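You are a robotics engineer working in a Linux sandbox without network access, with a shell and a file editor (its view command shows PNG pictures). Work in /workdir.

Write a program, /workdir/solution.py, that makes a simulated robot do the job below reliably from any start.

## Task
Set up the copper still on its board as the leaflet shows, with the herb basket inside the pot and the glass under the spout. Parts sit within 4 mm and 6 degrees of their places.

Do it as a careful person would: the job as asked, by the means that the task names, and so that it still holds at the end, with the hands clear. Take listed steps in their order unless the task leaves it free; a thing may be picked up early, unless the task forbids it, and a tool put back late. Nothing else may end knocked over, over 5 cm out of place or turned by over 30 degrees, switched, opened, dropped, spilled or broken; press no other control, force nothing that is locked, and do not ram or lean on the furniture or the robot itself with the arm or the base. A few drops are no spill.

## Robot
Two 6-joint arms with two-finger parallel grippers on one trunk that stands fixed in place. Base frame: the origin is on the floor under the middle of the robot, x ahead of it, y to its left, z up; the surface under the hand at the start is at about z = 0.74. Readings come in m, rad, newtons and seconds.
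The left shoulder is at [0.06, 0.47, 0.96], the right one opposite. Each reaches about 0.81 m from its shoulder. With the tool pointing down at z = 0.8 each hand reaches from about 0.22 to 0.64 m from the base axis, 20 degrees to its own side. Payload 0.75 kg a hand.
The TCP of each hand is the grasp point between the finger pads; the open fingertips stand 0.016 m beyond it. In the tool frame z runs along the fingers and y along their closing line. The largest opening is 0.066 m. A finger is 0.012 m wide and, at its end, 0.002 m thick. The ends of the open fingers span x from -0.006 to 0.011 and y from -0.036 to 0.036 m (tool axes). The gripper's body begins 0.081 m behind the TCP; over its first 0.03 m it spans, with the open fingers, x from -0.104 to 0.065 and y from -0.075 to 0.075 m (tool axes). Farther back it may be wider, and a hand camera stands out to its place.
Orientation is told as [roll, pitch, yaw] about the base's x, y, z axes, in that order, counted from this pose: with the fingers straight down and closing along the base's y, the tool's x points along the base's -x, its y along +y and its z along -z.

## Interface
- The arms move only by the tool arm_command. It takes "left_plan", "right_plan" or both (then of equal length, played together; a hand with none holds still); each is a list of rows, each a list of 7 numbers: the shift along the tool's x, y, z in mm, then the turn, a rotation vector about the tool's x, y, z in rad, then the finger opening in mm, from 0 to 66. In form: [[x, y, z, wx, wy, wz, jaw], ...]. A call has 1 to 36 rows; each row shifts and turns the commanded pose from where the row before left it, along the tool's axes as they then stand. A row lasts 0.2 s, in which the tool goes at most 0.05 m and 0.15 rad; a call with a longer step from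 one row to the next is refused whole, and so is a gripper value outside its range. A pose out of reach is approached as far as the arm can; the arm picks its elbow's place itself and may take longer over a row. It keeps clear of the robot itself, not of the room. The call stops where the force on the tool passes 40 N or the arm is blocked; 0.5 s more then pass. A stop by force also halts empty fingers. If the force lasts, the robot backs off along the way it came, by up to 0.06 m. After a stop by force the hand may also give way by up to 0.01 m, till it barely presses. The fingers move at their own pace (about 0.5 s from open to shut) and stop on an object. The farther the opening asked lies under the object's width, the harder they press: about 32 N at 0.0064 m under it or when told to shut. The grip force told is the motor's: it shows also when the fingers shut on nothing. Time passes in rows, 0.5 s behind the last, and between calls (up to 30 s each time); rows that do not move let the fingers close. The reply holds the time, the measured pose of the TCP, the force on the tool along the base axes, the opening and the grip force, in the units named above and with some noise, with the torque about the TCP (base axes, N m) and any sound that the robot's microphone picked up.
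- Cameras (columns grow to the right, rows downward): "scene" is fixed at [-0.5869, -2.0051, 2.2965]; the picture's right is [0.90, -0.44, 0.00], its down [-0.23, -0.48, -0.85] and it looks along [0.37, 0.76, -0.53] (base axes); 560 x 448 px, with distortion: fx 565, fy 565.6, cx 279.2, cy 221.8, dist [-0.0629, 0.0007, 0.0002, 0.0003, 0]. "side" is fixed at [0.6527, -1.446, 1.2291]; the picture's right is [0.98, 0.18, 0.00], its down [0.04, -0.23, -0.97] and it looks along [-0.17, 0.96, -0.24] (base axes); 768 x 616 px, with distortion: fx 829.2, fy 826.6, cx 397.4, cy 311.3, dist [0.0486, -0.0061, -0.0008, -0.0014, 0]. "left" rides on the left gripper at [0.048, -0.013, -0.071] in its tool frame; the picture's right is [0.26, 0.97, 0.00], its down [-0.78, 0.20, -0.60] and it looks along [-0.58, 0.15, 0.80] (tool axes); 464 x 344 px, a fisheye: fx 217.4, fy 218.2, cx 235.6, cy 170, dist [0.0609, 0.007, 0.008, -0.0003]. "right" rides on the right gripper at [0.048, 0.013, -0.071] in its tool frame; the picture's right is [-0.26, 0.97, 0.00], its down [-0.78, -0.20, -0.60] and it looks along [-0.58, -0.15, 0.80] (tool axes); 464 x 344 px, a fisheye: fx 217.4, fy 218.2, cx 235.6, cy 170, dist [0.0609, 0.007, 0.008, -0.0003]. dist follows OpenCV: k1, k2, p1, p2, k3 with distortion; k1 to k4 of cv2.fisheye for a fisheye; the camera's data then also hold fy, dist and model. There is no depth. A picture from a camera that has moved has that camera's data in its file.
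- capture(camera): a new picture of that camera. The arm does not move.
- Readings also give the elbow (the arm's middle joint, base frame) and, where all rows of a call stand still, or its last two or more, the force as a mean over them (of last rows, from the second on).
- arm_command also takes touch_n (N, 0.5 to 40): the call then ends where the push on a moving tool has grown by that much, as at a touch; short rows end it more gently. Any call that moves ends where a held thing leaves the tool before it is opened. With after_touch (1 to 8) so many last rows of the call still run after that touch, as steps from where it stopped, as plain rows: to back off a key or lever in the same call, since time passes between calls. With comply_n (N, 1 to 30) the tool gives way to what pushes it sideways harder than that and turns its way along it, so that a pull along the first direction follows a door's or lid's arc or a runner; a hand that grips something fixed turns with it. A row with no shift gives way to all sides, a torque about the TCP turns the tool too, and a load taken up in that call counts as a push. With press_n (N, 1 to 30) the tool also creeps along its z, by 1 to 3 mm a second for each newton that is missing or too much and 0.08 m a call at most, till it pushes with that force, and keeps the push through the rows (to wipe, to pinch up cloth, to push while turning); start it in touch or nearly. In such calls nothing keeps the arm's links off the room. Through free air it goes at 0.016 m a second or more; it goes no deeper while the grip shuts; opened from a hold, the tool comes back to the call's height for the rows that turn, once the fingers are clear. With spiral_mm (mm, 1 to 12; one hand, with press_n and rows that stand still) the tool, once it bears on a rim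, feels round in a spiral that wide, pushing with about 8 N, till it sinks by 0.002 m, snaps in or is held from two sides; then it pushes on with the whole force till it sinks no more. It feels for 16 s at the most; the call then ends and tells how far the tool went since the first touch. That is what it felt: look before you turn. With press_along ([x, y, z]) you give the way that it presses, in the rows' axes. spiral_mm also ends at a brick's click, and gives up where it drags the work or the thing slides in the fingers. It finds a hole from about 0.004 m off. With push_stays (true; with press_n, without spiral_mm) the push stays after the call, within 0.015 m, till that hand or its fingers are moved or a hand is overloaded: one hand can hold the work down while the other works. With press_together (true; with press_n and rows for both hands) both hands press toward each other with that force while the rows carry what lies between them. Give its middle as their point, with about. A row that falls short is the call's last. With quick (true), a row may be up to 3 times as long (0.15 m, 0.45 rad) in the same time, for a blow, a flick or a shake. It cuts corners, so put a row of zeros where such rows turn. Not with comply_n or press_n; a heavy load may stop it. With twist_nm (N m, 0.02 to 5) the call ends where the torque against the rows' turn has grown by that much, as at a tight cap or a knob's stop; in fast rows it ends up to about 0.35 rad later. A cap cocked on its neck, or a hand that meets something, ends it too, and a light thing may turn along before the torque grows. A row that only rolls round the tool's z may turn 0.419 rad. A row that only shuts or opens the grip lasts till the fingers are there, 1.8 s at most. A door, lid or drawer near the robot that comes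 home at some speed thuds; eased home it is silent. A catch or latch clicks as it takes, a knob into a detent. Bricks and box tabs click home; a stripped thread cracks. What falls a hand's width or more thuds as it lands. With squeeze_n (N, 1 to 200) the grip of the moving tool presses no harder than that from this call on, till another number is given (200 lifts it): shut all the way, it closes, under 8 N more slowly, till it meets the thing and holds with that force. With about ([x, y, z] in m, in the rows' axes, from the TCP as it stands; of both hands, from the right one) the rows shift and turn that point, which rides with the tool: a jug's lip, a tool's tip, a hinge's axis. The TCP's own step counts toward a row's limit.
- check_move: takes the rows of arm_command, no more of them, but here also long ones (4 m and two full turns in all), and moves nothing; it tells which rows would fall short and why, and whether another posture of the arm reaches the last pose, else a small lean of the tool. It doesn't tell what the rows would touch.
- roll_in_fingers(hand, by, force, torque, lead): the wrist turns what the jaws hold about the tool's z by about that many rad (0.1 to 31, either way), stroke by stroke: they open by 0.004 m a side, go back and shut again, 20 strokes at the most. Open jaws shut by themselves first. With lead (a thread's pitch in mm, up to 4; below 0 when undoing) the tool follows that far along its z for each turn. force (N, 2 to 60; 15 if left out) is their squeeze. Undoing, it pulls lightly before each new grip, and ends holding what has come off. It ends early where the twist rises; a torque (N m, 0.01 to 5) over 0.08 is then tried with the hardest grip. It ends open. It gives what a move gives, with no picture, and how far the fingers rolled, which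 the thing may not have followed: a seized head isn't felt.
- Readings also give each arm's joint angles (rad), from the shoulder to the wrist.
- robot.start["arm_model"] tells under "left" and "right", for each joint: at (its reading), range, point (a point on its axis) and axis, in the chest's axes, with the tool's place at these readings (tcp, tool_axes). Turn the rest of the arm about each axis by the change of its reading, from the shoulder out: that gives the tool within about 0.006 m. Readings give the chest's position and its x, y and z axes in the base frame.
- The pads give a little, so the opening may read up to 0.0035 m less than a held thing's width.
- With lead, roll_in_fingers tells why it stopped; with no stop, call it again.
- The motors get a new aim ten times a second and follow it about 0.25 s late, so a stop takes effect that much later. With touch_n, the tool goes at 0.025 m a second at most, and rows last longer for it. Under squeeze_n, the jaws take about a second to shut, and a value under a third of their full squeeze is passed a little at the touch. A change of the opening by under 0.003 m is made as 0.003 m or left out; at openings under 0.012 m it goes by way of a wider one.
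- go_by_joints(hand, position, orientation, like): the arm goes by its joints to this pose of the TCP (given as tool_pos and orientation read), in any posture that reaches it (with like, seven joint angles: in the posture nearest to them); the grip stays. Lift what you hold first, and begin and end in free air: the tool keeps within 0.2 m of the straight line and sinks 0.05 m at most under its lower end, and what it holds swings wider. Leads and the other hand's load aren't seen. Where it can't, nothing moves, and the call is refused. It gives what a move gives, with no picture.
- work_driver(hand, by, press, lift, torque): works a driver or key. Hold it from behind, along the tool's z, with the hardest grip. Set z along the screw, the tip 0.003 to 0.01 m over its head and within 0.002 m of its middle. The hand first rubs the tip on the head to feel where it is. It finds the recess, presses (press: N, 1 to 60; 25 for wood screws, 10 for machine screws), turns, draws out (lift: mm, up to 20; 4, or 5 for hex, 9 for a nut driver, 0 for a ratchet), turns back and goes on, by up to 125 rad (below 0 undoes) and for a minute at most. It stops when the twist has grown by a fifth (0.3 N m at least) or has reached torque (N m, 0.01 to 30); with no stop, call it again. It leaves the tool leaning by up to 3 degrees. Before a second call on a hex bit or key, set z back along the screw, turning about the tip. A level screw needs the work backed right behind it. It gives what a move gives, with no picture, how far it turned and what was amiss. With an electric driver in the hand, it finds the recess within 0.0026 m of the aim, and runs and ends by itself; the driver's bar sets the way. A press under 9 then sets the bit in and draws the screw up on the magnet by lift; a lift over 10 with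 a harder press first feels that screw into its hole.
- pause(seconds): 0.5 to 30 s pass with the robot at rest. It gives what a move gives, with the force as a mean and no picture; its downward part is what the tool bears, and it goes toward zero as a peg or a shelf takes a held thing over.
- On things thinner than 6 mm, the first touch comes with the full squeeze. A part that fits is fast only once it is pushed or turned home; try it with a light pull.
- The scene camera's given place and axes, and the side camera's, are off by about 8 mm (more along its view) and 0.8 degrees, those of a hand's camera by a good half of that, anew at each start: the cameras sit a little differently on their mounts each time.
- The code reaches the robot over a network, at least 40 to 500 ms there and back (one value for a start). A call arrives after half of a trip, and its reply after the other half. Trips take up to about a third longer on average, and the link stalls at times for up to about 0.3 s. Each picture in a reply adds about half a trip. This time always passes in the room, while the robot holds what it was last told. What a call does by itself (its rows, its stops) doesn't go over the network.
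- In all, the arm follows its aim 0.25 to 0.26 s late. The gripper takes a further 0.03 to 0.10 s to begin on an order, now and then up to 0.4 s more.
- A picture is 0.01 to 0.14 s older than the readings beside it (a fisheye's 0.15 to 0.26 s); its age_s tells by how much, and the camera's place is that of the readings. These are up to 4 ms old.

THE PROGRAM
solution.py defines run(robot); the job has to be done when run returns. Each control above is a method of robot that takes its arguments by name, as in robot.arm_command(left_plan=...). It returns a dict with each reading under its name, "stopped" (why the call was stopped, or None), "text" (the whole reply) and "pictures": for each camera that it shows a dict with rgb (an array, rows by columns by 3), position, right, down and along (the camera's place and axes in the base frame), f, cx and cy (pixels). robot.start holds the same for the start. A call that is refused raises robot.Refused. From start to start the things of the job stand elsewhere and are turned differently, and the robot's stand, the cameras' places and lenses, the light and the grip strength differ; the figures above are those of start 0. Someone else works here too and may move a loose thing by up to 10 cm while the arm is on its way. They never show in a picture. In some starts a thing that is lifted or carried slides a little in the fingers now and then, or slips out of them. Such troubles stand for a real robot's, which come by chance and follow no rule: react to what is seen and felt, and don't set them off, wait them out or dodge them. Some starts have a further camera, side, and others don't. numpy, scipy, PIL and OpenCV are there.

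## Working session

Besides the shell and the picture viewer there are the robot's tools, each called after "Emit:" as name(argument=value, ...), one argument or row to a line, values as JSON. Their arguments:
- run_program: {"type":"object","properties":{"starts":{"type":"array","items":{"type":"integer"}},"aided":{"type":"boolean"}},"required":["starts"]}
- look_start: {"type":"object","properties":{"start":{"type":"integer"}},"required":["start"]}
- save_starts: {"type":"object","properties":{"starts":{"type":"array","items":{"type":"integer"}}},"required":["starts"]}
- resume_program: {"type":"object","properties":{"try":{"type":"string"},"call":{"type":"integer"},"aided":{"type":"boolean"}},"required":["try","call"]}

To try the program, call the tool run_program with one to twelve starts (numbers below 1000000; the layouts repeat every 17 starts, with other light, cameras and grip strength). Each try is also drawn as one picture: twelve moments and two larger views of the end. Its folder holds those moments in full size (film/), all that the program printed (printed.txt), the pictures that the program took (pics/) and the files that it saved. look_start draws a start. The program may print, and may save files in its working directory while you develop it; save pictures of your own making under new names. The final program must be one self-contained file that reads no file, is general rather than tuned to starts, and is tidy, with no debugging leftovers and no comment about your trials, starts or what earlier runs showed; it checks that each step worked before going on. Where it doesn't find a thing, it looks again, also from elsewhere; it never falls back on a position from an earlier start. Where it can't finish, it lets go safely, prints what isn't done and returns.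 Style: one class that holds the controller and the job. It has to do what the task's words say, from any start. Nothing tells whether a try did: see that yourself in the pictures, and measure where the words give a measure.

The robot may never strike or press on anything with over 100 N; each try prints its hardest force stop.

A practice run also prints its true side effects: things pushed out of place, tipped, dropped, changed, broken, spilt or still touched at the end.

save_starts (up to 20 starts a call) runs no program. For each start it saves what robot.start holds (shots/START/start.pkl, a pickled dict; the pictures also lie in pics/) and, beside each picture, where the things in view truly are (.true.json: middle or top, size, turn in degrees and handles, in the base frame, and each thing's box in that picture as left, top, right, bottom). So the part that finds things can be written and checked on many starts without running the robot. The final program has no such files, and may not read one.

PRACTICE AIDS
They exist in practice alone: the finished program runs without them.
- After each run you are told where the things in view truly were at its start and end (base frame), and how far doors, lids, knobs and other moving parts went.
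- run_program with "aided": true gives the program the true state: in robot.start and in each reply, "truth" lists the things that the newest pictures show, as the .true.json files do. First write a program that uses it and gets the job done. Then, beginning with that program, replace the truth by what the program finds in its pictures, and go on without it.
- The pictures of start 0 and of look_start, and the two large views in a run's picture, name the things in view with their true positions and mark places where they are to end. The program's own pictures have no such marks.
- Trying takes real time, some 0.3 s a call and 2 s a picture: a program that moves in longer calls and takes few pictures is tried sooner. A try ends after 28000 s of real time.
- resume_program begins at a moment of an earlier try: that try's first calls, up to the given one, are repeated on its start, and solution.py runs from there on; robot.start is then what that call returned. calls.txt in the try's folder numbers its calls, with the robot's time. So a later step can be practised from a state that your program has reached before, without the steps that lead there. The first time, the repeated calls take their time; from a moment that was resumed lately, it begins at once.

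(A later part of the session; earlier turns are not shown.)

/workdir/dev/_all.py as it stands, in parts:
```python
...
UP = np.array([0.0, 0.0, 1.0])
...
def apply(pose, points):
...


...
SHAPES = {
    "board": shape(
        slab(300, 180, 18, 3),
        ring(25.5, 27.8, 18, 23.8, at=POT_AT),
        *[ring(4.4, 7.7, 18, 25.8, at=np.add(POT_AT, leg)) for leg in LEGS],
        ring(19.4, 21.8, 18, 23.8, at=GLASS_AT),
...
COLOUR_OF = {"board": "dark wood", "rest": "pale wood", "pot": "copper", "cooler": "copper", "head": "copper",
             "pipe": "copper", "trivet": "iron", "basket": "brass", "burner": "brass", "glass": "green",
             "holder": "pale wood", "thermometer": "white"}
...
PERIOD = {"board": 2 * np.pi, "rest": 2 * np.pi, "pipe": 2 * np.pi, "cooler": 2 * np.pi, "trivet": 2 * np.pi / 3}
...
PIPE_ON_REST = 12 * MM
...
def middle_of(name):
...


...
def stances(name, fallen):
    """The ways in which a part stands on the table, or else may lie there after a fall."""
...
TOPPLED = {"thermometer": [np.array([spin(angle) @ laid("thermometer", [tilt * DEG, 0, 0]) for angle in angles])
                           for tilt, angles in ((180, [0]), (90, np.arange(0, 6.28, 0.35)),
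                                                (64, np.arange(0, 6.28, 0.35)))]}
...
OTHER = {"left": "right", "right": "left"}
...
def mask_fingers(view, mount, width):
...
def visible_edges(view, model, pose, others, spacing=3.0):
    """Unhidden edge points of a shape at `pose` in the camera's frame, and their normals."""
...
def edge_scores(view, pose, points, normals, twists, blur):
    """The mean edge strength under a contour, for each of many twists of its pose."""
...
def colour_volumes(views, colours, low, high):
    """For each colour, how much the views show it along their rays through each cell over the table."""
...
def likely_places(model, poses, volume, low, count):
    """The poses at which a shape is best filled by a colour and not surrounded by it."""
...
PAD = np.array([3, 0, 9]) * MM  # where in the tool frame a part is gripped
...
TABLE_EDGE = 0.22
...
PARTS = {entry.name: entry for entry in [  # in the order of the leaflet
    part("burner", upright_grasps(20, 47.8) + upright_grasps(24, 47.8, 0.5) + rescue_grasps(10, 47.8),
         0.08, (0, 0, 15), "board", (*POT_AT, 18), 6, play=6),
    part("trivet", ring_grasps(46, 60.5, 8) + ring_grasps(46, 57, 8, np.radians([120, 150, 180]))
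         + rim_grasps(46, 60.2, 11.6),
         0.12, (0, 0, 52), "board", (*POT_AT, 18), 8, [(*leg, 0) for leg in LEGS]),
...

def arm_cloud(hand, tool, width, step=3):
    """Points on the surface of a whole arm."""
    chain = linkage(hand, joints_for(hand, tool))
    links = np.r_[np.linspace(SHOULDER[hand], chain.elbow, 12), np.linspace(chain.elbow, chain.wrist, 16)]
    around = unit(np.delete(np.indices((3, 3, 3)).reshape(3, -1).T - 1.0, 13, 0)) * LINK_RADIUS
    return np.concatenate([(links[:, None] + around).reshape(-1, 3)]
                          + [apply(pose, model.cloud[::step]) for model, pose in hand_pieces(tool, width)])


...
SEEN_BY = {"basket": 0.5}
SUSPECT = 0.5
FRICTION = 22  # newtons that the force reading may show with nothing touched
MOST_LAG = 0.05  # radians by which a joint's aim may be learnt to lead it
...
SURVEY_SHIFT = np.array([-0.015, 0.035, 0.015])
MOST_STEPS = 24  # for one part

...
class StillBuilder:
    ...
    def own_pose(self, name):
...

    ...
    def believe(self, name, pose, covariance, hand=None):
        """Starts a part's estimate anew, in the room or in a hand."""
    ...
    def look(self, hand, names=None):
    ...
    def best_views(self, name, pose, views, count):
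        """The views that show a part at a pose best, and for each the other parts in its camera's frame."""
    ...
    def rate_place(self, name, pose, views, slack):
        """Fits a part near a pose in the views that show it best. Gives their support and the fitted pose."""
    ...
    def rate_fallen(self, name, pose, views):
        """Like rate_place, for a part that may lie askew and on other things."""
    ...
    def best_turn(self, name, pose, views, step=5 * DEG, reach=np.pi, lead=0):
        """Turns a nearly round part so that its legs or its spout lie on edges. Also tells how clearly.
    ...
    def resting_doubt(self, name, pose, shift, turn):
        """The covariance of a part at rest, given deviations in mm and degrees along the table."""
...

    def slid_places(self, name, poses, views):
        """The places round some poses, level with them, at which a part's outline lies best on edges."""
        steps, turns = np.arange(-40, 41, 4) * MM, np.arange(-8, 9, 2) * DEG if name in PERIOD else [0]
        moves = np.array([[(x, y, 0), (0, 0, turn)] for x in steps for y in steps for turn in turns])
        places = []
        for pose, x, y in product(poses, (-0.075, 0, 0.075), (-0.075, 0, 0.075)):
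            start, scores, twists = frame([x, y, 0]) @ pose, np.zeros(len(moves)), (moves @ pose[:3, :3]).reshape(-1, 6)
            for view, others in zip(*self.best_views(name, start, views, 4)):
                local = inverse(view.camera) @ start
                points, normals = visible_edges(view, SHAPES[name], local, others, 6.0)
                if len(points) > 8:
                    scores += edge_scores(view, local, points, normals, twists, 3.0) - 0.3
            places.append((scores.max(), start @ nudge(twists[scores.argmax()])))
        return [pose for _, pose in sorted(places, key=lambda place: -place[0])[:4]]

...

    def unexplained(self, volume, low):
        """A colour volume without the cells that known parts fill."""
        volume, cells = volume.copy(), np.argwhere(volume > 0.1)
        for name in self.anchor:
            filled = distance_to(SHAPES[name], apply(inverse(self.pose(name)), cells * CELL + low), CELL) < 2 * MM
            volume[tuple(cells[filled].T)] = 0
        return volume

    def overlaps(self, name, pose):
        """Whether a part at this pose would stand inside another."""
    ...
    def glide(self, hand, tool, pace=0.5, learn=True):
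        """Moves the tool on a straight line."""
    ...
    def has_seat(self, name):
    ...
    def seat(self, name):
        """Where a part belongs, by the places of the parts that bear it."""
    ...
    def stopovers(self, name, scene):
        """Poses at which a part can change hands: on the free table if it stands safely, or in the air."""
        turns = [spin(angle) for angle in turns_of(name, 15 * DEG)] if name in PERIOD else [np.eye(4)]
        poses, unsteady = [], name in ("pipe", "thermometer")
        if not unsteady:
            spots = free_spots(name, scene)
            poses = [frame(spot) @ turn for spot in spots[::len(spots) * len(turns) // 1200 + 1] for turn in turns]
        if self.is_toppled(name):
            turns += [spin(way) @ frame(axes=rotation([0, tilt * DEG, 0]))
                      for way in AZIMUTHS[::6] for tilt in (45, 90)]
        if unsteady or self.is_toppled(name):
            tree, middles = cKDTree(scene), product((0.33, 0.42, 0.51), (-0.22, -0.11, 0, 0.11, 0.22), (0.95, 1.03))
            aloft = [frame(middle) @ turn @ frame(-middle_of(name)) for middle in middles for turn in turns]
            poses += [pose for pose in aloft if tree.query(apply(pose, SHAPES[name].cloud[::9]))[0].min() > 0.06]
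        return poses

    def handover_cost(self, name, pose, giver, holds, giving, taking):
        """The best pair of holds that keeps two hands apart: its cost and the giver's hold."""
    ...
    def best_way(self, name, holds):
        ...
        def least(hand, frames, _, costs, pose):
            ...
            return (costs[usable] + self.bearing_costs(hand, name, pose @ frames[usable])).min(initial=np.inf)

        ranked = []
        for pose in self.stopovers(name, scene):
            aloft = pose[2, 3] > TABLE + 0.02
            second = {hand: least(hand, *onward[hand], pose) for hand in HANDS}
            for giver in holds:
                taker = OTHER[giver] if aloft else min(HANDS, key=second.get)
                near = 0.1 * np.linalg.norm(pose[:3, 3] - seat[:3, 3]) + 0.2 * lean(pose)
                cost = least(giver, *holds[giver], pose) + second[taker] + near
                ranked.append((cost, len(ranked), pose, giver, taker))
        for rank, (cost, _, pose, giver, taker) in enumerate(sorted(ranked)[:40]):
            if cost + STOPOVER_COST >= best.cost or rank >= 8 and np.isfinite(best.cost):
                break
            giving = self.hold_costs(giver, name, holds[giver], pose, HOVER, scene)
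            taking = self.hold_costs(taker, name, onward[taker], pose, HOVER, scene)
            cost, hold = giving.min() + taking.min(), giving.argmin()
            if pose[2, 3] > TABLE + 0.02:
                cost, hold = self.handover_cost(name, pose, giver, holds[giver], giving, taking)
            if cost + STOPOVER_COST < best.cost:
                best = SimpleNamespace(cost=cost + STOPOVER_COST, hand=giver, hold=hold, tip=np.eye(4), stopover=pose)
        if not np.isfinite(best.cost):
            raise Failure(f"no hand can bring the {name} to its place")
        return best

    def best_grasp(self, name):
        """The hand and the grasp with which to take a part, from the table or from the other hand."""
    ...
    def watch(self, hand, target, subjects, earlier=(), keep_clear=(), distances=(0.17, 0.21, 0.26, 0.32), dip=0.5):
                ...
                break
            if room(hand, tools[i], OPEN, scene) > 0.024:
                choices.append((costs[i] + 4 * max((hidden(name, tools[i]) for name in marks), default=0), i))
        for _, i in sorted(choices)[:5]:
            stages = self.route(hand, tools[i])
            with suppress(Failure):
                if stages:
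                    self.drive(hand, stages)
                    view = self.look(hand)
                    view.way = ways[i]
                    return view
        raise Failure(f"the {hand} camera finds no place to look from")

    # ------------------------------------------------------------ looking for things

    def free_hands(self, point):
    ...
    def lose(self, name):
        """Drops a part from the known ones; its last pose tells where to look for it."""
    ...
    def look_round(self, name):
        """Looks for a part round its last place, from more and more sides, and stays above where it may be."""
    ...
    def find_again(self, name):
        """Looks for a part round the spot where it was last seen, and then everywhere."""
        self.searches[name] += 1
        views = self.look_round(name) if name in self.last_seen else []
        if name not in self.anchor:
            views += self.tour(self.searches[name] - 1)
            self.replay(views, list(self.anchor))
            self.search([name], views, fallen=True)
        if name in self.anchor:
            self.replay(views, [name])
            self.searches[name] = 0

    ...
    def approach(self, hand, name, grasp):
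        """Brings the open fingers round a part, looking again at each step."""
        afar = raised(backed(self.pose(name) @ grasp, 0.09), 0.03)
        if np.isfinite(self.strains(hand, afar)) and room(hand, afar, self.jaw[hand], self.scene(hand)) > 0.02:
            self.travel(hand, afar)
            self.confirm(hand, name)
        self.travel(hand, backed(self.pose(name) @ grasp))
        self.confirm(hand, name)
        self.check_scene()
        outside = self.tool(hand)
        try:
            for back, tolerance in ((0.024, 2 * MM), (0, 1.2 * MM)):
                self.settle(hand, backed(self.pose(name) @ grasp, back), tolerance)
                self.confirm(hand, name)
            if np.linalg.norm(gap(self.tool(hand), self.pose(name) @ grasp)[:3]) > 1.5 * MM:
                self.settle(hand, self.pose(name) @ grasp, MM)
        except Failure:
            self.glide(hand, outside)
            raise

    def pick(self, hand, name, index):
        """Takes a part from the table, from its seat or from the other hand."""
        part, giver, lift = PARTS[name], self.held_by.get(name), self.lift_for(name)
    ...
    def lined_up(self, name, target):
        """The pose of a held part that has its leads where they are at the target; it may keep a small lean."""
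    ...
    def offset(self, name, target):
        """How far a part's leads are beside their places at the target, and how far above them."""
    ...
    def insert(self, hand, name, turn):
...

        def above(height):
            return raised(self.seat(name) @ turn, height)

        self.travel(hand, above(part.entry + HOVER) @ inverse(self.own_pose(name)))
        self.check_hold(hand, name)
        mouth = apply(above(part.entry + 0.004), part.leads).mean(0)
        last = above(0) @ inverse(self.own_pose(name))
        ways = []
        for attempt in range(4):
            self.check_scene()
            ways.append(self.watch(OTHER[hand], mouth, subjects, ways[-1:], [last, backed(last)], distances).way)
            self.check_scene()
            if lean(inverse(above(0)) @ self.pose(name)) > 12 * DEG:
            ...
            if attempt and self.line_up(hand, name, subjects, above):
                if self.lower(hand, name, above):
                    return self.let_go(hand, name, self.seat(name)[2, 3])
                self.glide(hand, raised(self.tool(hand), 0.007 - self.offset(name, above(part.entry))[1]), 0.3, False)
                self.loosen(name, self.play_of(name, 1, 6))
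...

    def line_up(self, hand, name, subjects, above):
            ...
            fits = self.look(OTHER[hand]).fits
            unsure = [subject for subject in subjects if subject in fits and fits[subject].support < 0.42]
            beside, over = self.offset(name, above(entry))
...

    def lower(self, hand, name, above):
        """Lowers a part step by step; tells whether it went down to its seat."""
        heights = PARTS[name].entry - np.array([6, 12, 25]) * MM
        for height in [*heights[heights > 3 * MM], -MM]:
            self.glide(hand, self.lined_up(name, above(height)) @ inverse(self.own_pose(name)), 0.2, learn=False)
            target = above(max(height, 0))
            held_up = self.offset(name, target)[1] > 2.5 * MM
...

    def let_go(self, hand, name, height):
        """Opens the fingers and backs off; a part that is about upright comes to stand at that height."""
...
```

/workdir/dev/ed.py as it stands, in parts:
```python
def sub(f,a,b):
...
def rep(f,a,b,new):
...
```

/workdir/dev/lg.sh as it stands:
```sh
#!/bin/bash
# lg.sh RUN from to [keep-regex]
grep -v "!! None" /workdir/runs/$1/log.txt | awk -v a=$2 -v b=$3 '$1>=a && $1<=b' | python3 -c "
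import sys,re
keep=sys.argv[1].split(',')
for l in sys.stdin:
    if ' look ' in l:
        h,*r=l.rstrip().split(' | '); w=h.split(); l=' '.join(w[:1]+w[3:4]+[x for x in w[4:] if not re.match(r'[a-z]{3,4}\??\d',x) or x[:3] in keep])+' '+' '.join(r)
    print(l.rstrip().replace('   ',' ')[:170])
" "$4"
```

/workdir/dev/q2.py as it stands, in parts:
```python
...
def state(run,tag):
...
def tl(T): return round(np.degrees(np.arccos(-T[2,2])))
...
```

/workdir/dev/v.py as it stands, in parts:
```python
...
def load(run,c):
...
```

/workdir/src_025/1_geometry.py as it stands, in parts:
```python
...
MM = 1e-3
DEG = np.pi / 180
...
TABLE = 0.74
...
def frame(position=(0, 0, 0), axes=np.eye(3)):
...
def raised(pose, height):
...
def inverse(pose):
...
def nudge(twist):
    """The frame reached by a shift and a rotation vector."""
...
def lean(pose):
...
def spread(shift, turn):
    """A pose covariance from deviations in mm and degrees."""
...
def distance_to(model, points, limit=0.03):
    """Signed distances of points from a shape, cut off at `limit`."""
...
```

```bash
cd /workdir/dev; export OMP_NUM_THREADS=1 OPENBLAS_NUM_THREADS=1; cat > z13.py <<'EOF'
from q2 import *
run=sys.argv[1]
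for c in sys.argv[2:]:
    d=pickle.load(open(f'/workdir/runs/{run}/v/{c}.pkl','rb')); s=c
    if 'pipe' in d['truth'] and 'thermometer' in d['truth']:
        T={n:d['truth'][n][1] for n in ('pipe','thermometer')}; E=d['poses']
        f=lambda P:(P['thermometer'][:3,3]-apply(P['pipe'],UP*.136))*1e3
        print(c,'est',f(E).round(1),'true',f(T).round(1),d['truth']['pipe'][0]['centre'],d['truth']['pipe'][0]['tilt'],d['truth']['pipe'][0]['yaw'])
EOF
python z13.py 026_start107 627 630 633 634 636 637 639 642 644 645 647 648 650 655 656 658 659
```

```text
627 est [-0.8 -1.1  9.2] true [ 0.7 -0.7  8. ] [0.546, 0.022, 0.988] 0 176.0
630 est [ 1.  -2.  11.4] true [ 1.7 -1.7 11. ] [0.546, 0.022, 0.988] 0 176.0
633 est [-0.5 -0.1  6.9] true [0.7 0.3 6. ] [0.546, 0.022, 0.988] 0 176.0
634 est [-0.4 -0.2  6.8] true [0.7 0.3 6. ] [0.546, 0.022, 0.988] 0 176.0
636 est [ 3.5 -0.4  0.6] true [ 3.7 -0.7  0. ] [0.546, 0.022, 0.988] 0 176.0
637 est [ 3.5 -0.6  0.5] true [ 3.7 -0.7  0. ] [0.546, 0.022, 0.988] 0 176.0
639 est [ 4.2 -1.4  5.5] true [ 4.7 -1.7  5. ] [0.546, 0.022, 0.988] 0 176.0
642 est [ 4.9 -1.9  8. ] true [ 5.7 -1.7  8. ] [0.546, 0.022, 0.988] 0 176.0
644 est [0.3 0.2 8.1] true [1.7 0.3 7. ] [0.546, 0.022, 0.988] 0 176.0
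645 est [0.6 0.2 8. ] true [1.7 0.3 7. ] [0.546, 0.022, 0.988] 0 176.0
647 est [ 2.8 -0.8  0.5] true [ 3.7 -0.7  0. ] [0.546, 0.022, 0.988] 0 176.0
648 est [ 3.  -0.8  0.4] true [ 3.7 -0.7  0. ] [0.546, 0.022, 0.988] 0 176.0
650 est [ 4.1 -1.7  8.2] true [ 4.7 -1.7  8. ] [0.546, 0.022, 0.988] 0 176.0
655 est [ 0.2 -0.1  6.2] true [0.7 0.3 6. ] [0.546, 0.022, 0.988] 0 176.0
656 est [ 0.3 -0.1  6.1] true [0.7 0.3 6. ] [0.546, 0.022, 0.988] 0 176.0
658 est [ 1.3  0.7 -6.7] true [ 1.5 -0.7 -8. ] [0.546, 0.019, 0.989] 8 179.0
659 est [ 1.3  0.6 -6.8] true [ 1.5 -0.7 -8. ] [0.546, 0.019, 0.989] 8 179.0
```

```bash
cd /workdir/dev; ./lg.sh 026_start107 730 1000 the | cut -c1-170 | grep -v "watch az" | head -90; ls ../runs/026_start107/st | tr '\n' ' '
```

```text
730 r
732 r
734 r
736 r
737 t1418  drive r 1 err (-1.6 4.5 -2.8) 1.3deg F(5.1 2.4 4.6)
737 t1418 MEASURE thermometer
738 t1440  drive r 1 err (2.6 -9.1 -2.5) 1.4deg F(-10.6 -4.2 -4.6)
739 r ther82 lean 111.0 true z740 tilt 180 d(55.2 -466.2 59.5)
739 in watch Failure('the left camera finds no place to look from')
739 t1440 LOSE thermometer
739 t1440 FAIL in advance Failure('no hand can bring the thermometer to its place')
739 t1440 RECOVER
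740 t1442 jaw l 66 -> 65.9 F 0.1
741 t1444 jaw r 66 -> 65.9 F 0.1
742 t1446  drive r 1 err (0.5 -5.5 0.1) 0.5deg F(-4.5 -2.2 -3.0)
743 t1452 FIND_AGAIN thermometer
744 t1458  drive r 1 err (3.3 -6.4 0.8) 0.7deg F(2.8 0.9 -1.8)
745 r
746 t1463  drive r 2 err (1.6 -5.4 -8.1) 1.1deg F(14.5 10.5 -3.7)
747 r
748 t1470  drive r 2 err (4.7 -5.5 9.6) 1.9deg F(3.5 0.0 -0.3)
749 r
749 t1470 MEASURE thermometer
750 t1480  drive r 1 err (3.1 -1.4 5.8) 0.8deg F(3.8 1.4 -0.8)
751 r ther?37 lean 65.3 true z740 tilt 180 d(179.3 -418.4 -1.4)
751 in watch Failure('the left camera finds no place to look from')
751 t1480 LOSE thermometer
751 t1480 FAIL in advance Failure('no hand can bring the thermometer to its place')
751 t1480 RECOVER
752 t1482 jaw l 66 -> 65.9 F 0.0
753 t1483 jaw r 66 -> 65.9 F 0.1
755 t1491  drive r 1 err (-3.1 3.9 -1.5) 0.5deg F(3.0 -1.2 6.6)
755 t1491 FIND_AGAIN thermometer
756 t1497  drive r 1 err (-2.8 -0.9 -5.7) 0.9deg F(-5.5 -0.8 -4.4)
757 r
759 r
761 r
761 t1509 MEASURE thermometer
763 r ther?25 lean 64.5 true z740 tilt 180 d(187.3 -450.9 -0.4)
763 in watch Failure('the left camera finds no place to look from')
763 t1518 LOSE thermometer
763 t1518 FAIL in advance Failure('no hand can bring the thermometer to its place')
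763 t1518 RECOVER
764 t1521 jaw l 66 -> 65.9 F 0.1
765 t1522 jaw r 66 -> 65.9 F 0.0
767 t1530  drive r 1 err (-3.3 4.6 -2.1) 0.4deg F(-1.0 -1.1 0.0)
767 t1530 FIND_AGAIN thermometer
769 r
770 t1541  drive r 2 err (0.0 -1.5 -5.1) 1.2deg F(5.2 3.7 -2.3)
771 r
773 r
773 t1548 MEASURE thermometer
775 r ther?45 lean 151.0 true z740 tilt 180 d(71.1 -486.5 47.2)
775 in watch Failure('the left camera finds no place to look from')
775 t1557 LOSE thermometer
775 t1557 FAIL in advance Failure('no hand can bring the thermometer to its place')
775 t1557 RECOVER
776 t1560 jaw l 66 -> 65.9 F 0.0
777 t1561 jaw r 66 -> 65.9 F 0.2
779 t1569  drive r 1 err (-4.5 5.5 -4.8) 0.9deg F(4.6 -0.5 7.5)
779 t1569 FIND_AGAIN thermometer
780 t1575  drive r 1 err (-1.8 -0.0 -5.1) 0.5deg F(4.3 0.6 -3.3)
781 r
783 r
784 t1587  drive r 2 err (3.3 -3.6 3.2) 1.3deg F(14.8 -0.2 -4.4)
785 r
785 t1587 MEASURE thermometer
787 r ther?29 lean 90.6 true z740 tilt 180 d(190.7 -420.8 14.5)
787 in watch Failure('the left camera finds no place to look from')
787 t1597 LOSE thermometer
787 t1597 FAIL in advance Failure('no hand can bring the thermometer to its place')
787 t1597 RECOVER
788 t1599 jaw l 66 -> 65.9 F 0.1
789 t1600 jaw r 66 -> 65.9 F 0.0
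791 t1608  drive r 1 err (-2.3 5.1 -1.5) 0.7deg F(3.5 -0.2 5.8)
791 t1608 FIND_AGAIN thermometer
793 r
795 r
797 r
797 t1626 MEASURE thermometer
797 in watch Failure('the right camera finds no place to look from')
797 in watch Failure('the left camera finds no place to look from')
797 t1626 LOSE thermometer
797 t1626 FAIL in advance Failure('no hand can bring the thermometer to its place')
797 t1626 RECOVER
798 t1635 jaw l 66 -> 65.9 F 0.1
799 t1636 jaw r 66 -> 65.9 F 0.0
801 t1644  drive r 1 err (-4.3 6.4 -3.2) 0.9deg F(2.0 0.8 2.1)
801 t1644 FIND_AGAIN thermometer
802 t1650  drive r 1 err (-0.8 -4.9 -4.3) 0.8deg F(-2.0 -1.4 -1.3)
basket.pkl burner.pkl c122.pkl c147.pkl c171.pkl c185.pkl c215.pkl c229.pkl c260.pkl c275.pkl c311.pkl c327.pkl c370.pkl c385.pkl c459.pkl c46.pkl c512.pkl c525.pkl c543.pkl c57.pkl c574.pkl c596.pkl c616.pkl c672.pkl c681.pkl c743.pkl c755.pkl c767.pkl c779.pkl c79.pkl c791.pkl c801.pkl c813.pkl c823.pkl c835.pkl c845.pkl c857.pkl c869.pkl c879.pkl c891.pkl c901.pkl c91.pkl c911.pkl c921.pkl c931.pkl c943.pkl cooler.pkl drives.pkl end.pkl glass.pkl head.pkl pipe.pkl pot.pkl thermometer.pkl trivet.pkl 
```

View /workdir/start0/pics/000_side.png

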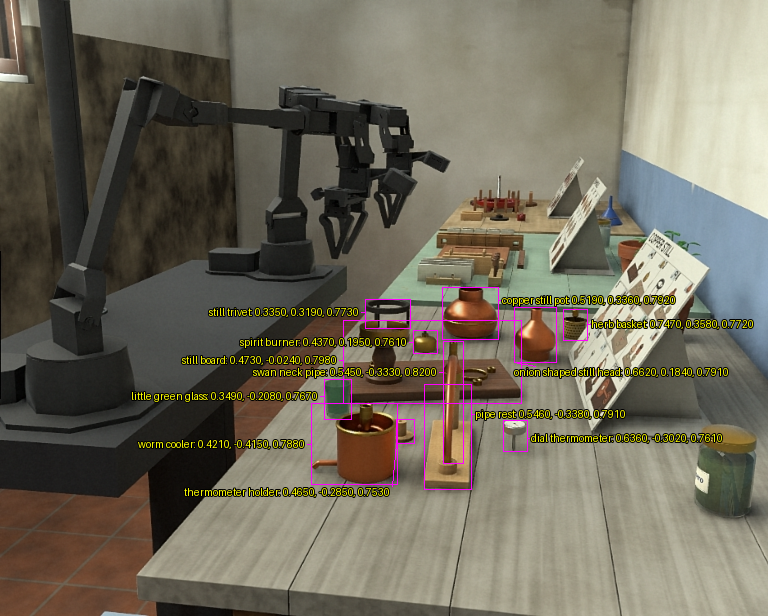

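```bash
cd /workdir; rm -rf src_026; cp -r src src_026; cd dev; cat ed.py; cat > e27.py <<'EOF'
from ed import *
sub('6e','''            self.look(hand)
            self.look(OTHER[hand])
            beside, over = self.offset(name, target)
            askew = lean(inverse(target) @ self.pose(name))
            lag = 3.5 if height < 0 else 7.5 if height < 6 * MM else 4.5  # deep in its seat it may rub
            if beside > 2.8 * MM or over > lag * MM or askew > 5 * DEG:
''','''            looks = [self.look(camera).fits for camera in (hand, OTHER[hand])]
            pushed = max((fits[part.support].support for fits in looks if part.support in fits), default=1) < UNSURE
            beside, over = self.offset(name, target)
            askew = lean(inverse(target) @ self.pose(name))
            lag = 3.5 if height < 0 else 7.5 if height < 6 * MM else 4.5  # deep in its seat it may rub
            if pushed or beside > 2.8 * MM or over > lag * MM or askew > 5 * DEG:
''')
sub('6e','''    def lower(self, hand, name, above):
        """Lowers a part step by step; tells whether it went down to its seat."""
        heights = PARTS[name].entry - np.array([6, 12, 25]) * MM
        for height in [*heights[heights > 3 * MM], -MM]:
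            self.glide(hand, self.lined_up(name, above(height)) @ inverse(self.own_pose(name)), 0.2, learn=False)
''','''    def lower(self, hand, name, above, drift):
        """Lowers a part step by step, aiming off against the arm's drift; tells whether it went down to its seat."""
        part = PARTS[name]
        heights = part.entry - np.array([6, 12, 25]) * MM
        for height in [*heights[heights > 3 * MM], -MM]:
            goal = frame(-drift) @ self.lined_up(name, above(height))
            self.glide(hand, goal @ inverse(self.own_pose(name)), 0.2, learn=False)
''')
sub('6e','''        ways = []
        for attempt in range(4):''','''        ways, drift = [], np.zeros(3)
        for attempt in range(4):''')
sub('6e','''                if self.lower(hand, name, above):
                    return self.let_go(hand, name, self.seat(name)[2, 3])
''','''                if self.lower(hand, name, above, drift):
                    return self.let_go(hand, name, self.seat(name)[2, 3])
                miss = (apply(self.pose(name), part.leads) - apply(above(0), part.leads)).mean(0)
                drift[:2] += 0.5 * miss[:2] * min(1, 4 * MM / np.linalg.norm(miss[:2]))
''')
sub('6e','fits[subject].support < 0.42]','fits[subject].support < UNSURE]')
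sub('6a','''SUSPECT = 0.5
''','''UNSURE = 0.42  # under this share, a part is not where it is thought to be
SUSPECT = 0.5
''')
rep('6b','    def slid_places(','    def unexplained(','''    def slid_places(self, name, poses, views, shifts=NEARBY):
        """The places round some poses, level with them, at which a part's outline lies best on edges."""
        steps, turns = np.arange(-40, 41, 4) * MM, np.arange(-8, 9, 2) * DEG if name in PERIOD else [0]
        moves = np.array([[(x, y, 0), (0, 0, turn)] for x in steps for y in steps for turn in turns])
        places = []
        for pose, shift in product(poses, shifts):
            start, scores, twists = frame(shift) @ pose, np.zeros(len(moves)), (moves @ pose[:3, :3]).reshape(-1, 6)
            for view, others in zip(*self.best_views(name, start, views, 4)):
                local = inverse(view.camera) @ start
                points, normals = visible_edges(view, SHAPES[name], local, others, 6.0)
                if len(points) > 8:
                    scores += edge_scores(view, local, points, normals, twists, 3.0) - 0.3
            places.append((scores.max(), start @ nudge(twists[scores.argmax()])))
        return [pose for _, pose in sorted(places, key=lambda place: -place[0])[:4 + len(shifts) // 20]]

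    def places_of(self, name, views, volume, low, fallen):
        """Where a part may be: a bonus for each place, the support that it needs, the support it has, and the pose."""
        model, (least, count) = SHAPES[name], (0.42, 16) if name == "thermometer" else (0.48, 6)
        for filling, pose in likely_places(model, stances(name, False), volume, low, count):
            if not self.overlaps(name, pose):
                yield 0.3 * filling, least, *self.rate_place(name, pose, views, 4.0)
        if name in self.last_seen:
            for pose in self.slid_places(name, [self.last_seen[name]], views):
                yield 0.12, least + 0.12, *self.rate_place(name, pose, views, 4.0)
            for poses in TOPPLED.get(name, ()):
                for pose in self.slid_places(name, frame([*self.last_seen[name][:2, 3], 0]) @ poses, views):
                    yield 0.08, least + 0.12, *self.rate_place(name, pose, views, 4.0)
        if fallen and name in TOPPLED:
            for pose in self.slid_places(name, TOPPLED[name][0], views, EVERYWHERE):
                yield 0.04, least + 0.16, *self.rate_place(name, pose, views, 4.0)
        if fallen and name != "board":
            lying = [raised(pose, height) for pose in stances(name, True) + stances(name, False)[:1]
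                     for height in (0, 0.018)]
            for filling, pose in likely_places(model, lying, volume, low, 14):
                yield 0.3 * filling - 0.15, least + 0.08, *self.rate_fallen(name, pose, views)
            if name in PARTS and self.has_seat(name):
                yield 0.09, least, *self.rate_fallen(name, self.seat(name), views)

    def search(self, names, views, centre=None, fallen=False):
        """Looks for parts in views whose cameras are known, all over the table or round a centre."""
        side = 0.8 if fallen else 0.68
        low, high = np.array([0.2, -side, TABLE + 2 * MM]), np.array([FARTHEST, side, TABLE + 0.15])
        if centre is not None:
            low[:2], high[:2] = centre[:2] - 0.26, centre[:2] + 0.26
        volumes = colour_volumes(views, {COLOUR_OF[name] for name in names}, low, high)
        for name in names:
            places = self.places_of(name, views, self.unexplained(volumes[COLOUR_OF[name]], low), low, fallen)
            found = [(bonus + support - 0.2 * sum(np.linalg.norm(pose[:3, 3] - mirage) < 0.02
                                                  for mirage in self.mirages[name]), pose)
                     for bonus, needed, support, pose in places if support > needed and self.may_rest(name, pose)]
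            if found:
                pose = max(found, key=lambda place: place[0])[1]
                if name in ("trivet", "cooler"):
                    pose, self.clarity[name] = self.best_turn(name, pose, views)
                self.believe(name, pose, self.resting_doubt(name, pose, 4, 4) + spread(fallen, fallen))
                self.unproven.add(name)

    def may_rest(self, name, pose):
        """Whether a part can be at a pose: in front of the leaflet's stand, on the table or on another part."""
        cloud = apply(pose, SHAPES[name].cloud)
        gaps = [distance_to(SHAPES[other], apply(inverse(self.pose(other)), cloud), 0.03).min()
                for other in self.anchor if other != name]
        borne = min([cloud[:, 2].min() - TABLE, *gaps]) < PIPE_ON_REST + 3 * MM
        return borne and cloud[:, 0].mean() < FARTHEST and not self.overlaps(name, pose)

''')
sub('6a','''MOST_STEPS = 24''','''FARTHEST = 0.86  # the x up to which parts are looked for
NEARBY = list(product((-0.075, 0, 0.075), (-0.075, 0, 0.075), [0]))
EVERYWHERE = list(product(np.arange(0.26, 0.8, 0.075), np.arange(-0.675, 0.7, 0.075), [0]))
MOST_STEPS = 24''')
sub('6e','''        views = self.look_round(name) if name in self.last_seen else []
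        if name not in self.anchor:
''','''        views = self.look_round(name) if name in self.last_seen else []
        if name not in self.anchor or len(self.mirages[name]) % 3 == 2:
            self.anchor.pop(name, None)
''')
sub('6e','''        except Failure:
            self.lose(name)
            raise

    def advance''','''        except Failure:
            self.unproven.add(name)
            self.lose(name)
            raise

    def advance''')
EOF
python e27.py; cd ..; python dev/build.py tail_log.py; grep -n "def distance_to" -A14 src/1_geometry.py; cat dev/lib.py | head -20
```

```text
def sub(f,a,b):
    f='/workdir/src/'+[x for x in __import__('os').listdir('/workdir/src') if x.startswith(f)][0]
    s=open(f).read(); assert s.count(a)==1,(f,a,s.count(a)); open(f,'w').write(s.replace(a,b))
def rep(f,a,b,new):
    f='/workdir/src/'+[x for x in __import__('os').listdir('/workdir/src') if x.startswith(f)][0]
    s=open(f).read(); i=s.index(a); j=s.index(b,i+1) if b else len(s); open(f,'w').write(s[:i]+new+s[j:])
246:def distance_to(model, points, limit=0.03):
247-    """Signed distances of points from a shape, cut off at `limit`."""
248-    result = np.full(len(points), limit)
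249-    for s in model.solids:
250-        near = np.flatnonzero(((points > s.low - limit) & (points < s.high + limit)).all(1))
251-        if len(near):
252-            result[near] = np.minimum(result[near], s.distance(points[near]))
253-    return result
254-
255-
256-def distance_table(model, cell, limit=0.03):
257-    """A faster form of distance_to for a shape that is asked often."""
258-    low = model.low - limit
259-    size = np.ceil((model.high + limit - low) / cell).astype(int) + 1
260-    table = distance_to(model, np.indices(size).reshape(3, -1).T * cell + low, limit).reshape(size)
import glob,pickle,sys,time
sys.path.insert(0,'/workdir/dev')
_src=''.join(open(_f).read() for _f in sorted(glob.glob('/workdir/src/*.py'))); open('/workdir/dev/_all.py','w').write(_src)
exec(compile(_src,'/workdir/dev/_all.py','exec'))
from sheet import sheet
np.set_printoptions(precision=2,suppress=True,linewidth=190)
NS=SimpleNamespace
exec(open('/workdir/dev/truth.py').read())
def overlay(view,items,s=2,label='',mask=False,gamma=1):
    im=((view.image[...,::-1]/255)**gamma*255).astype(np.uint8)
    if mask: im[view.usable==0,2]=np.maximum(im[view.usable==0,2],170)
    im=cv2.resize(im,None,fx=s,fy=s,interpolation=cv2.INTER_CUBIC)
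    for X,c in items:
        for u in project(view.lens,X): cv2.circle(im,tuple(np.round(((u+.5)*s-.5)*16).astype(int)),12,c,-1,shift=4)
    return cv2.putText(cv2.rotate(im,cv2.ROTATE_180),label,(5,20),0,.55,(0,255,255),2)
def layout(s):
    import json; out={}
    for f in glob.glob(f'/workdir/shots/{s}/pics/*.true.json'):
        j=json.load(open(f)); out.update(true_poses(j if isinstance(j,list) else j['things']))
    return out
```

```bash
cd /workdir/dev; export OMP_NUM_THREADS=1 OPENBLAS_NUM_THREADS=1; cat > z14.py <<'EOF'
from q2 import *
run,tag,a,b,name=sys.argv[1:6]
B=state(run,tag); views=[]
for c in range(int(a),int(b)+1):
    try: v=load(run,c)
    except FileNotFoundError: continue
    mask_fingers(v,v.d['mount'],v.d['width'][v.d['hand']]); views.append(v)
print(len(views),'last',B.last_seen[name][:3,3])
po=B.places_of
def spy(*a):
    t=time.time()
    for x in po(*a):
        if x[2]>.4: print(f'{time.time()-t:.0f}s',np.round(x[:3],2),x[3][:3,3].round(3),round(np.degrees(lean(x[3]))),B.may_rest(name,x[3]))
        yield x
B.places_of=spy
np.set_printoptions(precision=3)
t=time.time(); B.search([name],views,fallen=True); print(time.time()-t,B.anchor.get(name))
try: h,n,i=B.best_grasp(name); print(h,apply(PARTS[n].frames[i],PAD),tl(B.pose(n)@PARTS[n].frames[i]))
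except Failure as e: print(e)
EOF
python z14.py 026_start107 c681 682 736 thermometer
```

```text
26 last [0.61 0.03 1.04]
1s [0.03 0.42 0.43] [ 0.853 -0.139  0.74 ] 0 True
8s [0.04 0.58 0.61] [0.727 0.277 0.782] 180 True
8s [0.04 0.58 0.47] [ 0.467 -0.181  0.782] 180 False
8s [0.04 0.58 0.52] [ 0.465 -0.176  0.782] 180 True
8s [0.04 0.58 0.49] [ 0.807 -0.221  0.782] 180 True
9s [0.04 0.58 0.45] [ 0.784 -0.139  0.782] 180 True
9s [0.04 0.58 0.45] [0.769 0.012 0.782] 180 True
9s [0.04 0.58 0.43] [ 0.458 -0.182  0.782] 180 True
11s [-0.06  0.5   0.52] [ 0.769 -0.073  0.773] 79 False
11s [-0.06  0.5   0.47] [ 0.774 -0.179  0.754] 88 True
11s [-0.06  0.5   0.47] [ 0.879 -0.13   0.817] 116 False
11s [-0.06  0.5   0.53] [ 0.794 -0.211  0.793] 173 True
11s [-0.06  0.5   0.67] [ 0.815 -0.142  0.795] 95 False
15.971435785293579 [[ 1.     0.     0.     0.727]
 [ 0.    -1.    -0.     0.277]
 [ 0.     0.    -1.     0.782]
 [ 0.     0.     0.     1.   ]]
left [0.    0.    0.012] 45
```

```bash
cd /workdir/dev; export OMP_NUM_THREADS=1 OPENBLAS_NUM_THREADS=1; cat p2.py; cat > e28.py <<'EOF'
from ed import *
sub('6d','''            tree, middles = cKDTree(scene), product((0.33, 0.42, 0.51), (-0.22, -0.11, 0, 0.11, 0.22), (0.95, 1.03))
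            aloft = [frame(middle) @ turn @ frame(-middle_of(name)) for middle in middles for turn in turns]
''','''            tree = cKDTree(scene)
            middles = product((0.33, 0.42, 0.51, 0.58), (-0.22, -0.11, 0, 0.11, 0.22), (0.88, 0.95, 1.03))
            aloft = [frame(middle) @ turn @ frame(-middle_of(name)) for middle in middles for turn in turns]
''')
sub('6d','''                near = 0.1 * np.linalg.norm(pose[:3, 3] - seat[:3, 3]) + 0.2 * lean(pose)
                cost = least(giver, *holds[giver], pose) + second[taker] + near
                ranked.append((cost, len(ranked), pose, giver, taker))
        for rank, (cost, _, pose, giver, taker) in enumerate(sorted(ranked)[:40]):
''','''                near = 0.1 * np.linalg.norm(pose[:3, 3] - seat[:3, 3]) + 0.2 * lean(pose)
                cost = least(giver, *holds[giver], pose) + second[taker] + near + aloft * fall_cost(name, pose)
                ranked.append((cost, len(ranked), pose, giver, taker))
        for rank, (cost, _, pose, giver, taker) in enumerate(sorted(ranked)[:40]):
''')
sub('6d','''                cost, hold = self.handover_cost(name, pose, giver, holds[giver], giving, taking)
''','''                cost, hold = self.handover_cost(name, pose, giver, holds[giver], giving, taking)
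                cost += fall_cost(name, pose)
''')
sub('5_','''def arm_cloud(''','''def fall_cost(name, pose):
    """What it is worth to keep a part low and away from the table's edge, in case it slips."""
    x, _, z = apply(pose, middle_of(name))
    return 4 * max(z - 0.88, 0) + 7 * max(TABLE_EDGE + 0.22 - x, 0)


def arm_cloud(''')
EOF
grep -h "stopover\|PICK.* pipe\|PICK.*thermo" ../runs/02[2456]_*/log.txt | cut -c1-120 | awk '{print $3,$4,$5,$6,$7,$12,$13,$14,$15}' | head -90
```

```text
# kinematic stand-in: python dev/p2.py layout[:seed] ...
from p1 import *
import os,io,contextlib
LEANS=dict(burner=[138],trivet=[66],pot=[112],basket=[135],head=[117],glass=[94,180],cooler=[90],pipe=[90,-90],thermometer=[64,90,180])
def play(s,seed=None,flip=None,fall=None):
    B=builder(s); ev=[]; note=''
    if fall:
        R=np.random.default_rng(seed); names=list(PARTS); k=names.index(fall)
        for n in names[:k]: B.believe(n,B.seat(n),spread(1,1))
        a=B.pose(fall)[:2,3]; b=B.seat(fall)[:2,3]; L=R.choice(LEANS[fall])
        for _ in range(500):
            P=frame([*(a+(b-a)*R.uniform(0,.7)+R.normal(size=2)*.04),0])@spin(R.uniform(0,6.28))@laid(fall,[L*DEG,0,0]); c=apply(P,SHAPES[fall].cloud)
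            if c[:,0].min()>.23 and c[:,0].max()<.74 and cKDTree(B.clouds([fall])[:,:2]).query(c[:,:2])[0].min()>.003: break
        B.believe(fall,P,spread(1,1)); note=f'{L} at {V2(P[:2,3])}'
    elif seed is not None:
        R=np.random.default_rng(seed)
        for k in range(200):
            n=R.choice(['board']*12+['pot','cooler','head','trivet','glass','burner','basket','thermometer','rest']); a=R.uniform(0,6.28); d=R.uniform(.04,.1); M=frame([d*np.cos(a),d*np.sin(a),0])
            ns=[n]+['pipe']*(n=='rest'); c=np.concatenate([apply(M@B.pose(m),SHAPES[m].cloud) for m in ns])
            if c[:,0].min()>.24 and c[:,0].max()<.74 and cKDTree(B.clouds(ns)[:,:2]).query(c[:,:2])[0].min()>.012:
                for m in ns: B.believe(m,M@B.pose(m),spread(1,1))
                note=f'{n}{V2(M[:2,3])}'; break
        if n=='thermometer' or flip: 
            T=TOPPLED['thermometer'][R.integers(3) if flip is None else flip-1]; B.believe('thermometer',frame([*B.pose('thermometer')[:2,3],0])@T[R.integers(len(T))],spread(1,1)); note+=' toppled %d'%round(lean(B.pose('thermometer'))/DEG)
    B.clarity['cooler']=99; st=NS(t=0,lean=0,room=1)
    def drive(hand,stages,pace=1,learn=True):
        n=B.load_of(hand); T=np.array([t for x in stages for t in x]); q=np.r_[[B.joints[hand]],B.postures(hand,T)]
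        up=np.diff(q[:,1])<-.002
        if up.any(): st.t=max(st.t,shoulder_torques(hand,T,PARTS[n].mass if n else 0)[up].max())
        if n: st.lean=max(st.lean,max(lean(t@B.own_pose(n)) for t in T))
        B.joints[hand]=q[-1]
        if not n: B.width[hand]=B.jaw[hand]
    def set_jaw(hand,o,**k):
        B.jaw[hand]=o
        if o>0: B.width[hand]=o
        elif not B.load_of(hand): B.width[hand]=st.w
    pick=B.pick
    def mypick(h,n,i): st.w=PARTS[n].width[i]; ev.append(f'{h[0]}{tl(B.pose(n)@PARTS[n].frames[i])}'+'R'*int(PARTS[n].cost[i]>=RESCUE)); pick(h,n,i)
    good=NS(good=True,support=.8)
    B.drive,B.set_jaw,B.pick=drive,set_jaw,mypick
    B.look=lambda h,*a:NS(fits={n:good for n in B.anchor})
    def again(n):
        if n in B.last_seen: B.believe(n,B.last_seen[n],spread(1,1))
        else: B.searches[n]+=1
    B.find_again=again
    rec=B.recover
    def recover(f):
        if fall and 'no hand' in str(f) and sum('no hand' in e for e in ev)>0: raise Impasse
        ev.append('!'+str(f).replace('the ','')[:24]); rec(f)
        if os.environ.get('V'): print(ev[-5:],file=sys.stderr)
    B.recover=recover; adv=B.advance; cur=[None]
    def close():
        if cur[0]: ev.append((f'T{st.t:.1f} ' if st.t>9.5 else '')+(f'L{st.lean/DEG:.0f} ' if st.lean>.1 and cur[0] not in('pipe','thermometer') else '')+'|')
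        st.t=st.lean=0
    def advance(n):
        if fall and n!=fall: raise Done
        if n!=cur[0]: close(); cur[0]=n; ev.append(n[:3])
        adv(n)
    B.advance=advance; t=time.time()
    if flip:
        for n in list(PARTS)[:-1]: B.believe(n,B.seat(n),spread(1,1))
    try:
        with contextlib.redirect_stdout(io.StringIO()): B.assemble()
        close()
    except Done: pass
    except Impasse as e: ev.append('IMPASSE')
    out=[]
    for e in ev:
        if out and out[-1][0]==e: out[-1][1]+=1
        else: out.append([e,1])
    print(s,seed,note,'%.0fs'%(time.time()-t),' '.join(e+(f'x{k}' if k>1 else '') for e,k in out),flush=True); return B
class Done(Exception): pass
def V2(x): return '(%.0f,%.0f)'%tuple(x*100)
if __name__=='__main__':
    for a in sys.argv[1:]:
        if a in PARTS:
            for s in range(0,17,2): play(s,s+7*len(a),fall=a)
        else: play(*map(int,a.split(':')))
PICK right pipe tilt 15 from (56.3 -22.7 75.2)
PICK right pipe tilt 15 from (56.3 -22.5 75.1)
PICK left pipe tilt 82 from (40.4 -8.9 88.4)
PICK right thermometer tilt 8 from (48.0 -32.2 74.0)
PICK left thermometer tilt 48 from (41.9 1.4 101.5)
PICK right pipe tilt 90 from (58.7 -28.9 75.2)
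PICK left thermometer tilt 67 from (32.0 -13.6 74.0)
PICK right pipe tilt 30 from (58.0 -27.6 75.2)
PICK right thermometer tilt 38 from (65.3 -18.0 74.0)
PICK right pipe tilt 45 from (65.5 -16.1 75.2)
PICK right thermometer tilt 60 from (35.4 -22.2 74.0)
PICK right pipe tilt 45 from (66.6 -19.7 75.2)
PICK right thermometer tilt 68 from (61.9 -11.9 74.0)
PICK left thermometer tilt 49 from (46.6 3.1 103.7)
PICK left thermometer tilt 53 from (46.6 2.8 103.7)
PICK left thermometer tilt 55 from (46.7 3.1 103.7)
PICK left thermometer tilt 51 from (46.7 2.9 103.7)
PICK right pipe tilt 82 from (60.9 -31.4 75.2)
PICK right thermometer tilt 60 from (29.2 -28.0 74.0)
PICK right pipe tilt 23 from (61.9 -21.0 75.2)
PICK left pipe tilt 90 from (39.5 -7.0 96.2)
PICK right thermometer tilt 60 from (49.7 -24.9 74.0)
PICK right pipe tilt 82 from (60.9 -31.1 75.2)
PICK right thermometer tilt 60 from (29.2 -27.8 74.0)
PICK right thermometer tilt 27 from (30.3 -27.2 74.1)
PICK left thermometer tilt 64 from (50.1 2.4 103.7)
PICK left thermometer tilt 63 from (50.0 2.4 103.7)
PICK left thermometer tilt 63 from (50.0 2.5 103.7)
PICK right pipe tilt 45 from (53.5 -25.5 75.2)
PICK right thermometer tilt 52 from (63.1 -30.1 74.0)
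PICK right thermometer tilt 26 from (62.1 -29.3 74.0)
PICK right pipe tilt 38 from (57.9 -14.6 75.2)
PICK left pipe tilt 45 from (41.6 7.4 87.9)
PICK left thermometer tilt 60 from (41.7 -12.5 74.0)
PICK left thermometer tilt 54 from (61.3 15.8 103.5)
PICK left thermometer tilt 58 from (61.4 15.8 103.6)
PICK left thermometer tilt 57 from (61.4 15.9 103.7)
PICK right pipe tilt 23 from (55.2 -33.3 75.2)
PICK right thermometer tilt 45 from (47.3 -44.8 74.0)
PICK right pipe tilt 83 from (61.7 -9.7 75.2)
PICK right thermometer tilt 68 from (51.8 -38.7 74.0)
PICK left thermometer tilt 53 from (47.9 8.5 103.6)
PICK left thermometer tilt 48 from (48.0 8.7 103.7)
PICK right pipe tilt 23 from (61.7 -21.2 75.2)
PICK right pipe tilt 14 from (52.6 -21.8 76.7)
PICK right pipe tilt 50 from (52.6 -21.8 76.8)
PICK right thermometer tilt 17 from (48.1 -23.0 74.2)
PICK right pipe tilt 75 from (56.6 -16.4 75.2)
PICK right pipe tilt 23 from (54.7 -22.3 76.7)
PICK right pipe tilt 8 from (54.7 -22.3 76.8)
PICK right pipe tilt 8 from (54.6 -22.3 76.9)
PICK right pipe tilt 12 from (55.8 -19.4 75.1)
PICK right pipe tilt 13 from (55.8 -19.4 75.2)
PICK right thermometer tilt 4 from (40.0 -20.4 74.1)
PICK right pipe tilt 90 from (58.7 -29.0 75.2)
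PICK right pipe tilt 52 from (57.3 -28.2 75.2)
PICK right thermometer tilt 67 from (63.5 -2.6 74.0)
PICK right pipe tilt 83 from (61.7 -9.7 75.2)
PICK right thermometer tilt 68 from (51.7 -38.7 74.0)
PICK right pipe tilt 15 from (56.6 -22.3 75.2)
PICK left pipe tilt 82 from (39.3 -7.2 88.1)
PICK right thermometer tilt 7 from (48.4 -31.8 74.0)
PICK right thermometer tilt 25 from (47.9 -34.9 74.2)
PICK left thermometer tilt 109 from (61.4 2.8 103.6)
PICK right pipe tilt 15 from (56.5 -22.4 75.2)
PICK left pipe tilt 83 from (39.9 -7.3 88.6)
PICK right thermometer tilt 8 from (48.2 -31.9 74.0)
PICK left thermometer tilt 90 from (33.0 -11.0 100.9)
PICK right pipe tilt 23 from (61.6 -21.2 75.2)
PICK left pipe tilt 90 from (39.7 -7.1 95.9)
PICK right thermometer tilt 60 from (49.4 -25.1 74.0)
PICK right pipe tilt 23 from (56.6 -22.5 75.2)
PICK left pipe tilt 91 from (40.0 -6.9 96.6)
PICK right thermometer tilt 68 from (48.2 -32.0 74.0)
PICK right thermometer tilt 85 from (63.4 -6.3 103.6)
PICK right pipe tilt 52 from (57.2 -28.8 75.2)
PICK right thermometer tilt 68 from (63.4 -3.1 74.0)
PICK right thermometer tilt 50 from (43.6 -8.9 103.6)
PICK right thermometer tilt 48 from (43.6 -8.9 103.7)
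PICK right thermometer tilt 42 from (43.5 -8.8 103.6)
PICK right thermometer tilt 48 from (43.5 -8.8 103.6)
PICK right pipe tilt 15 from (56.4 -22.5 75.2)
PICK right pipe tilt 15 from (56.4 -22.6 75.2)
```

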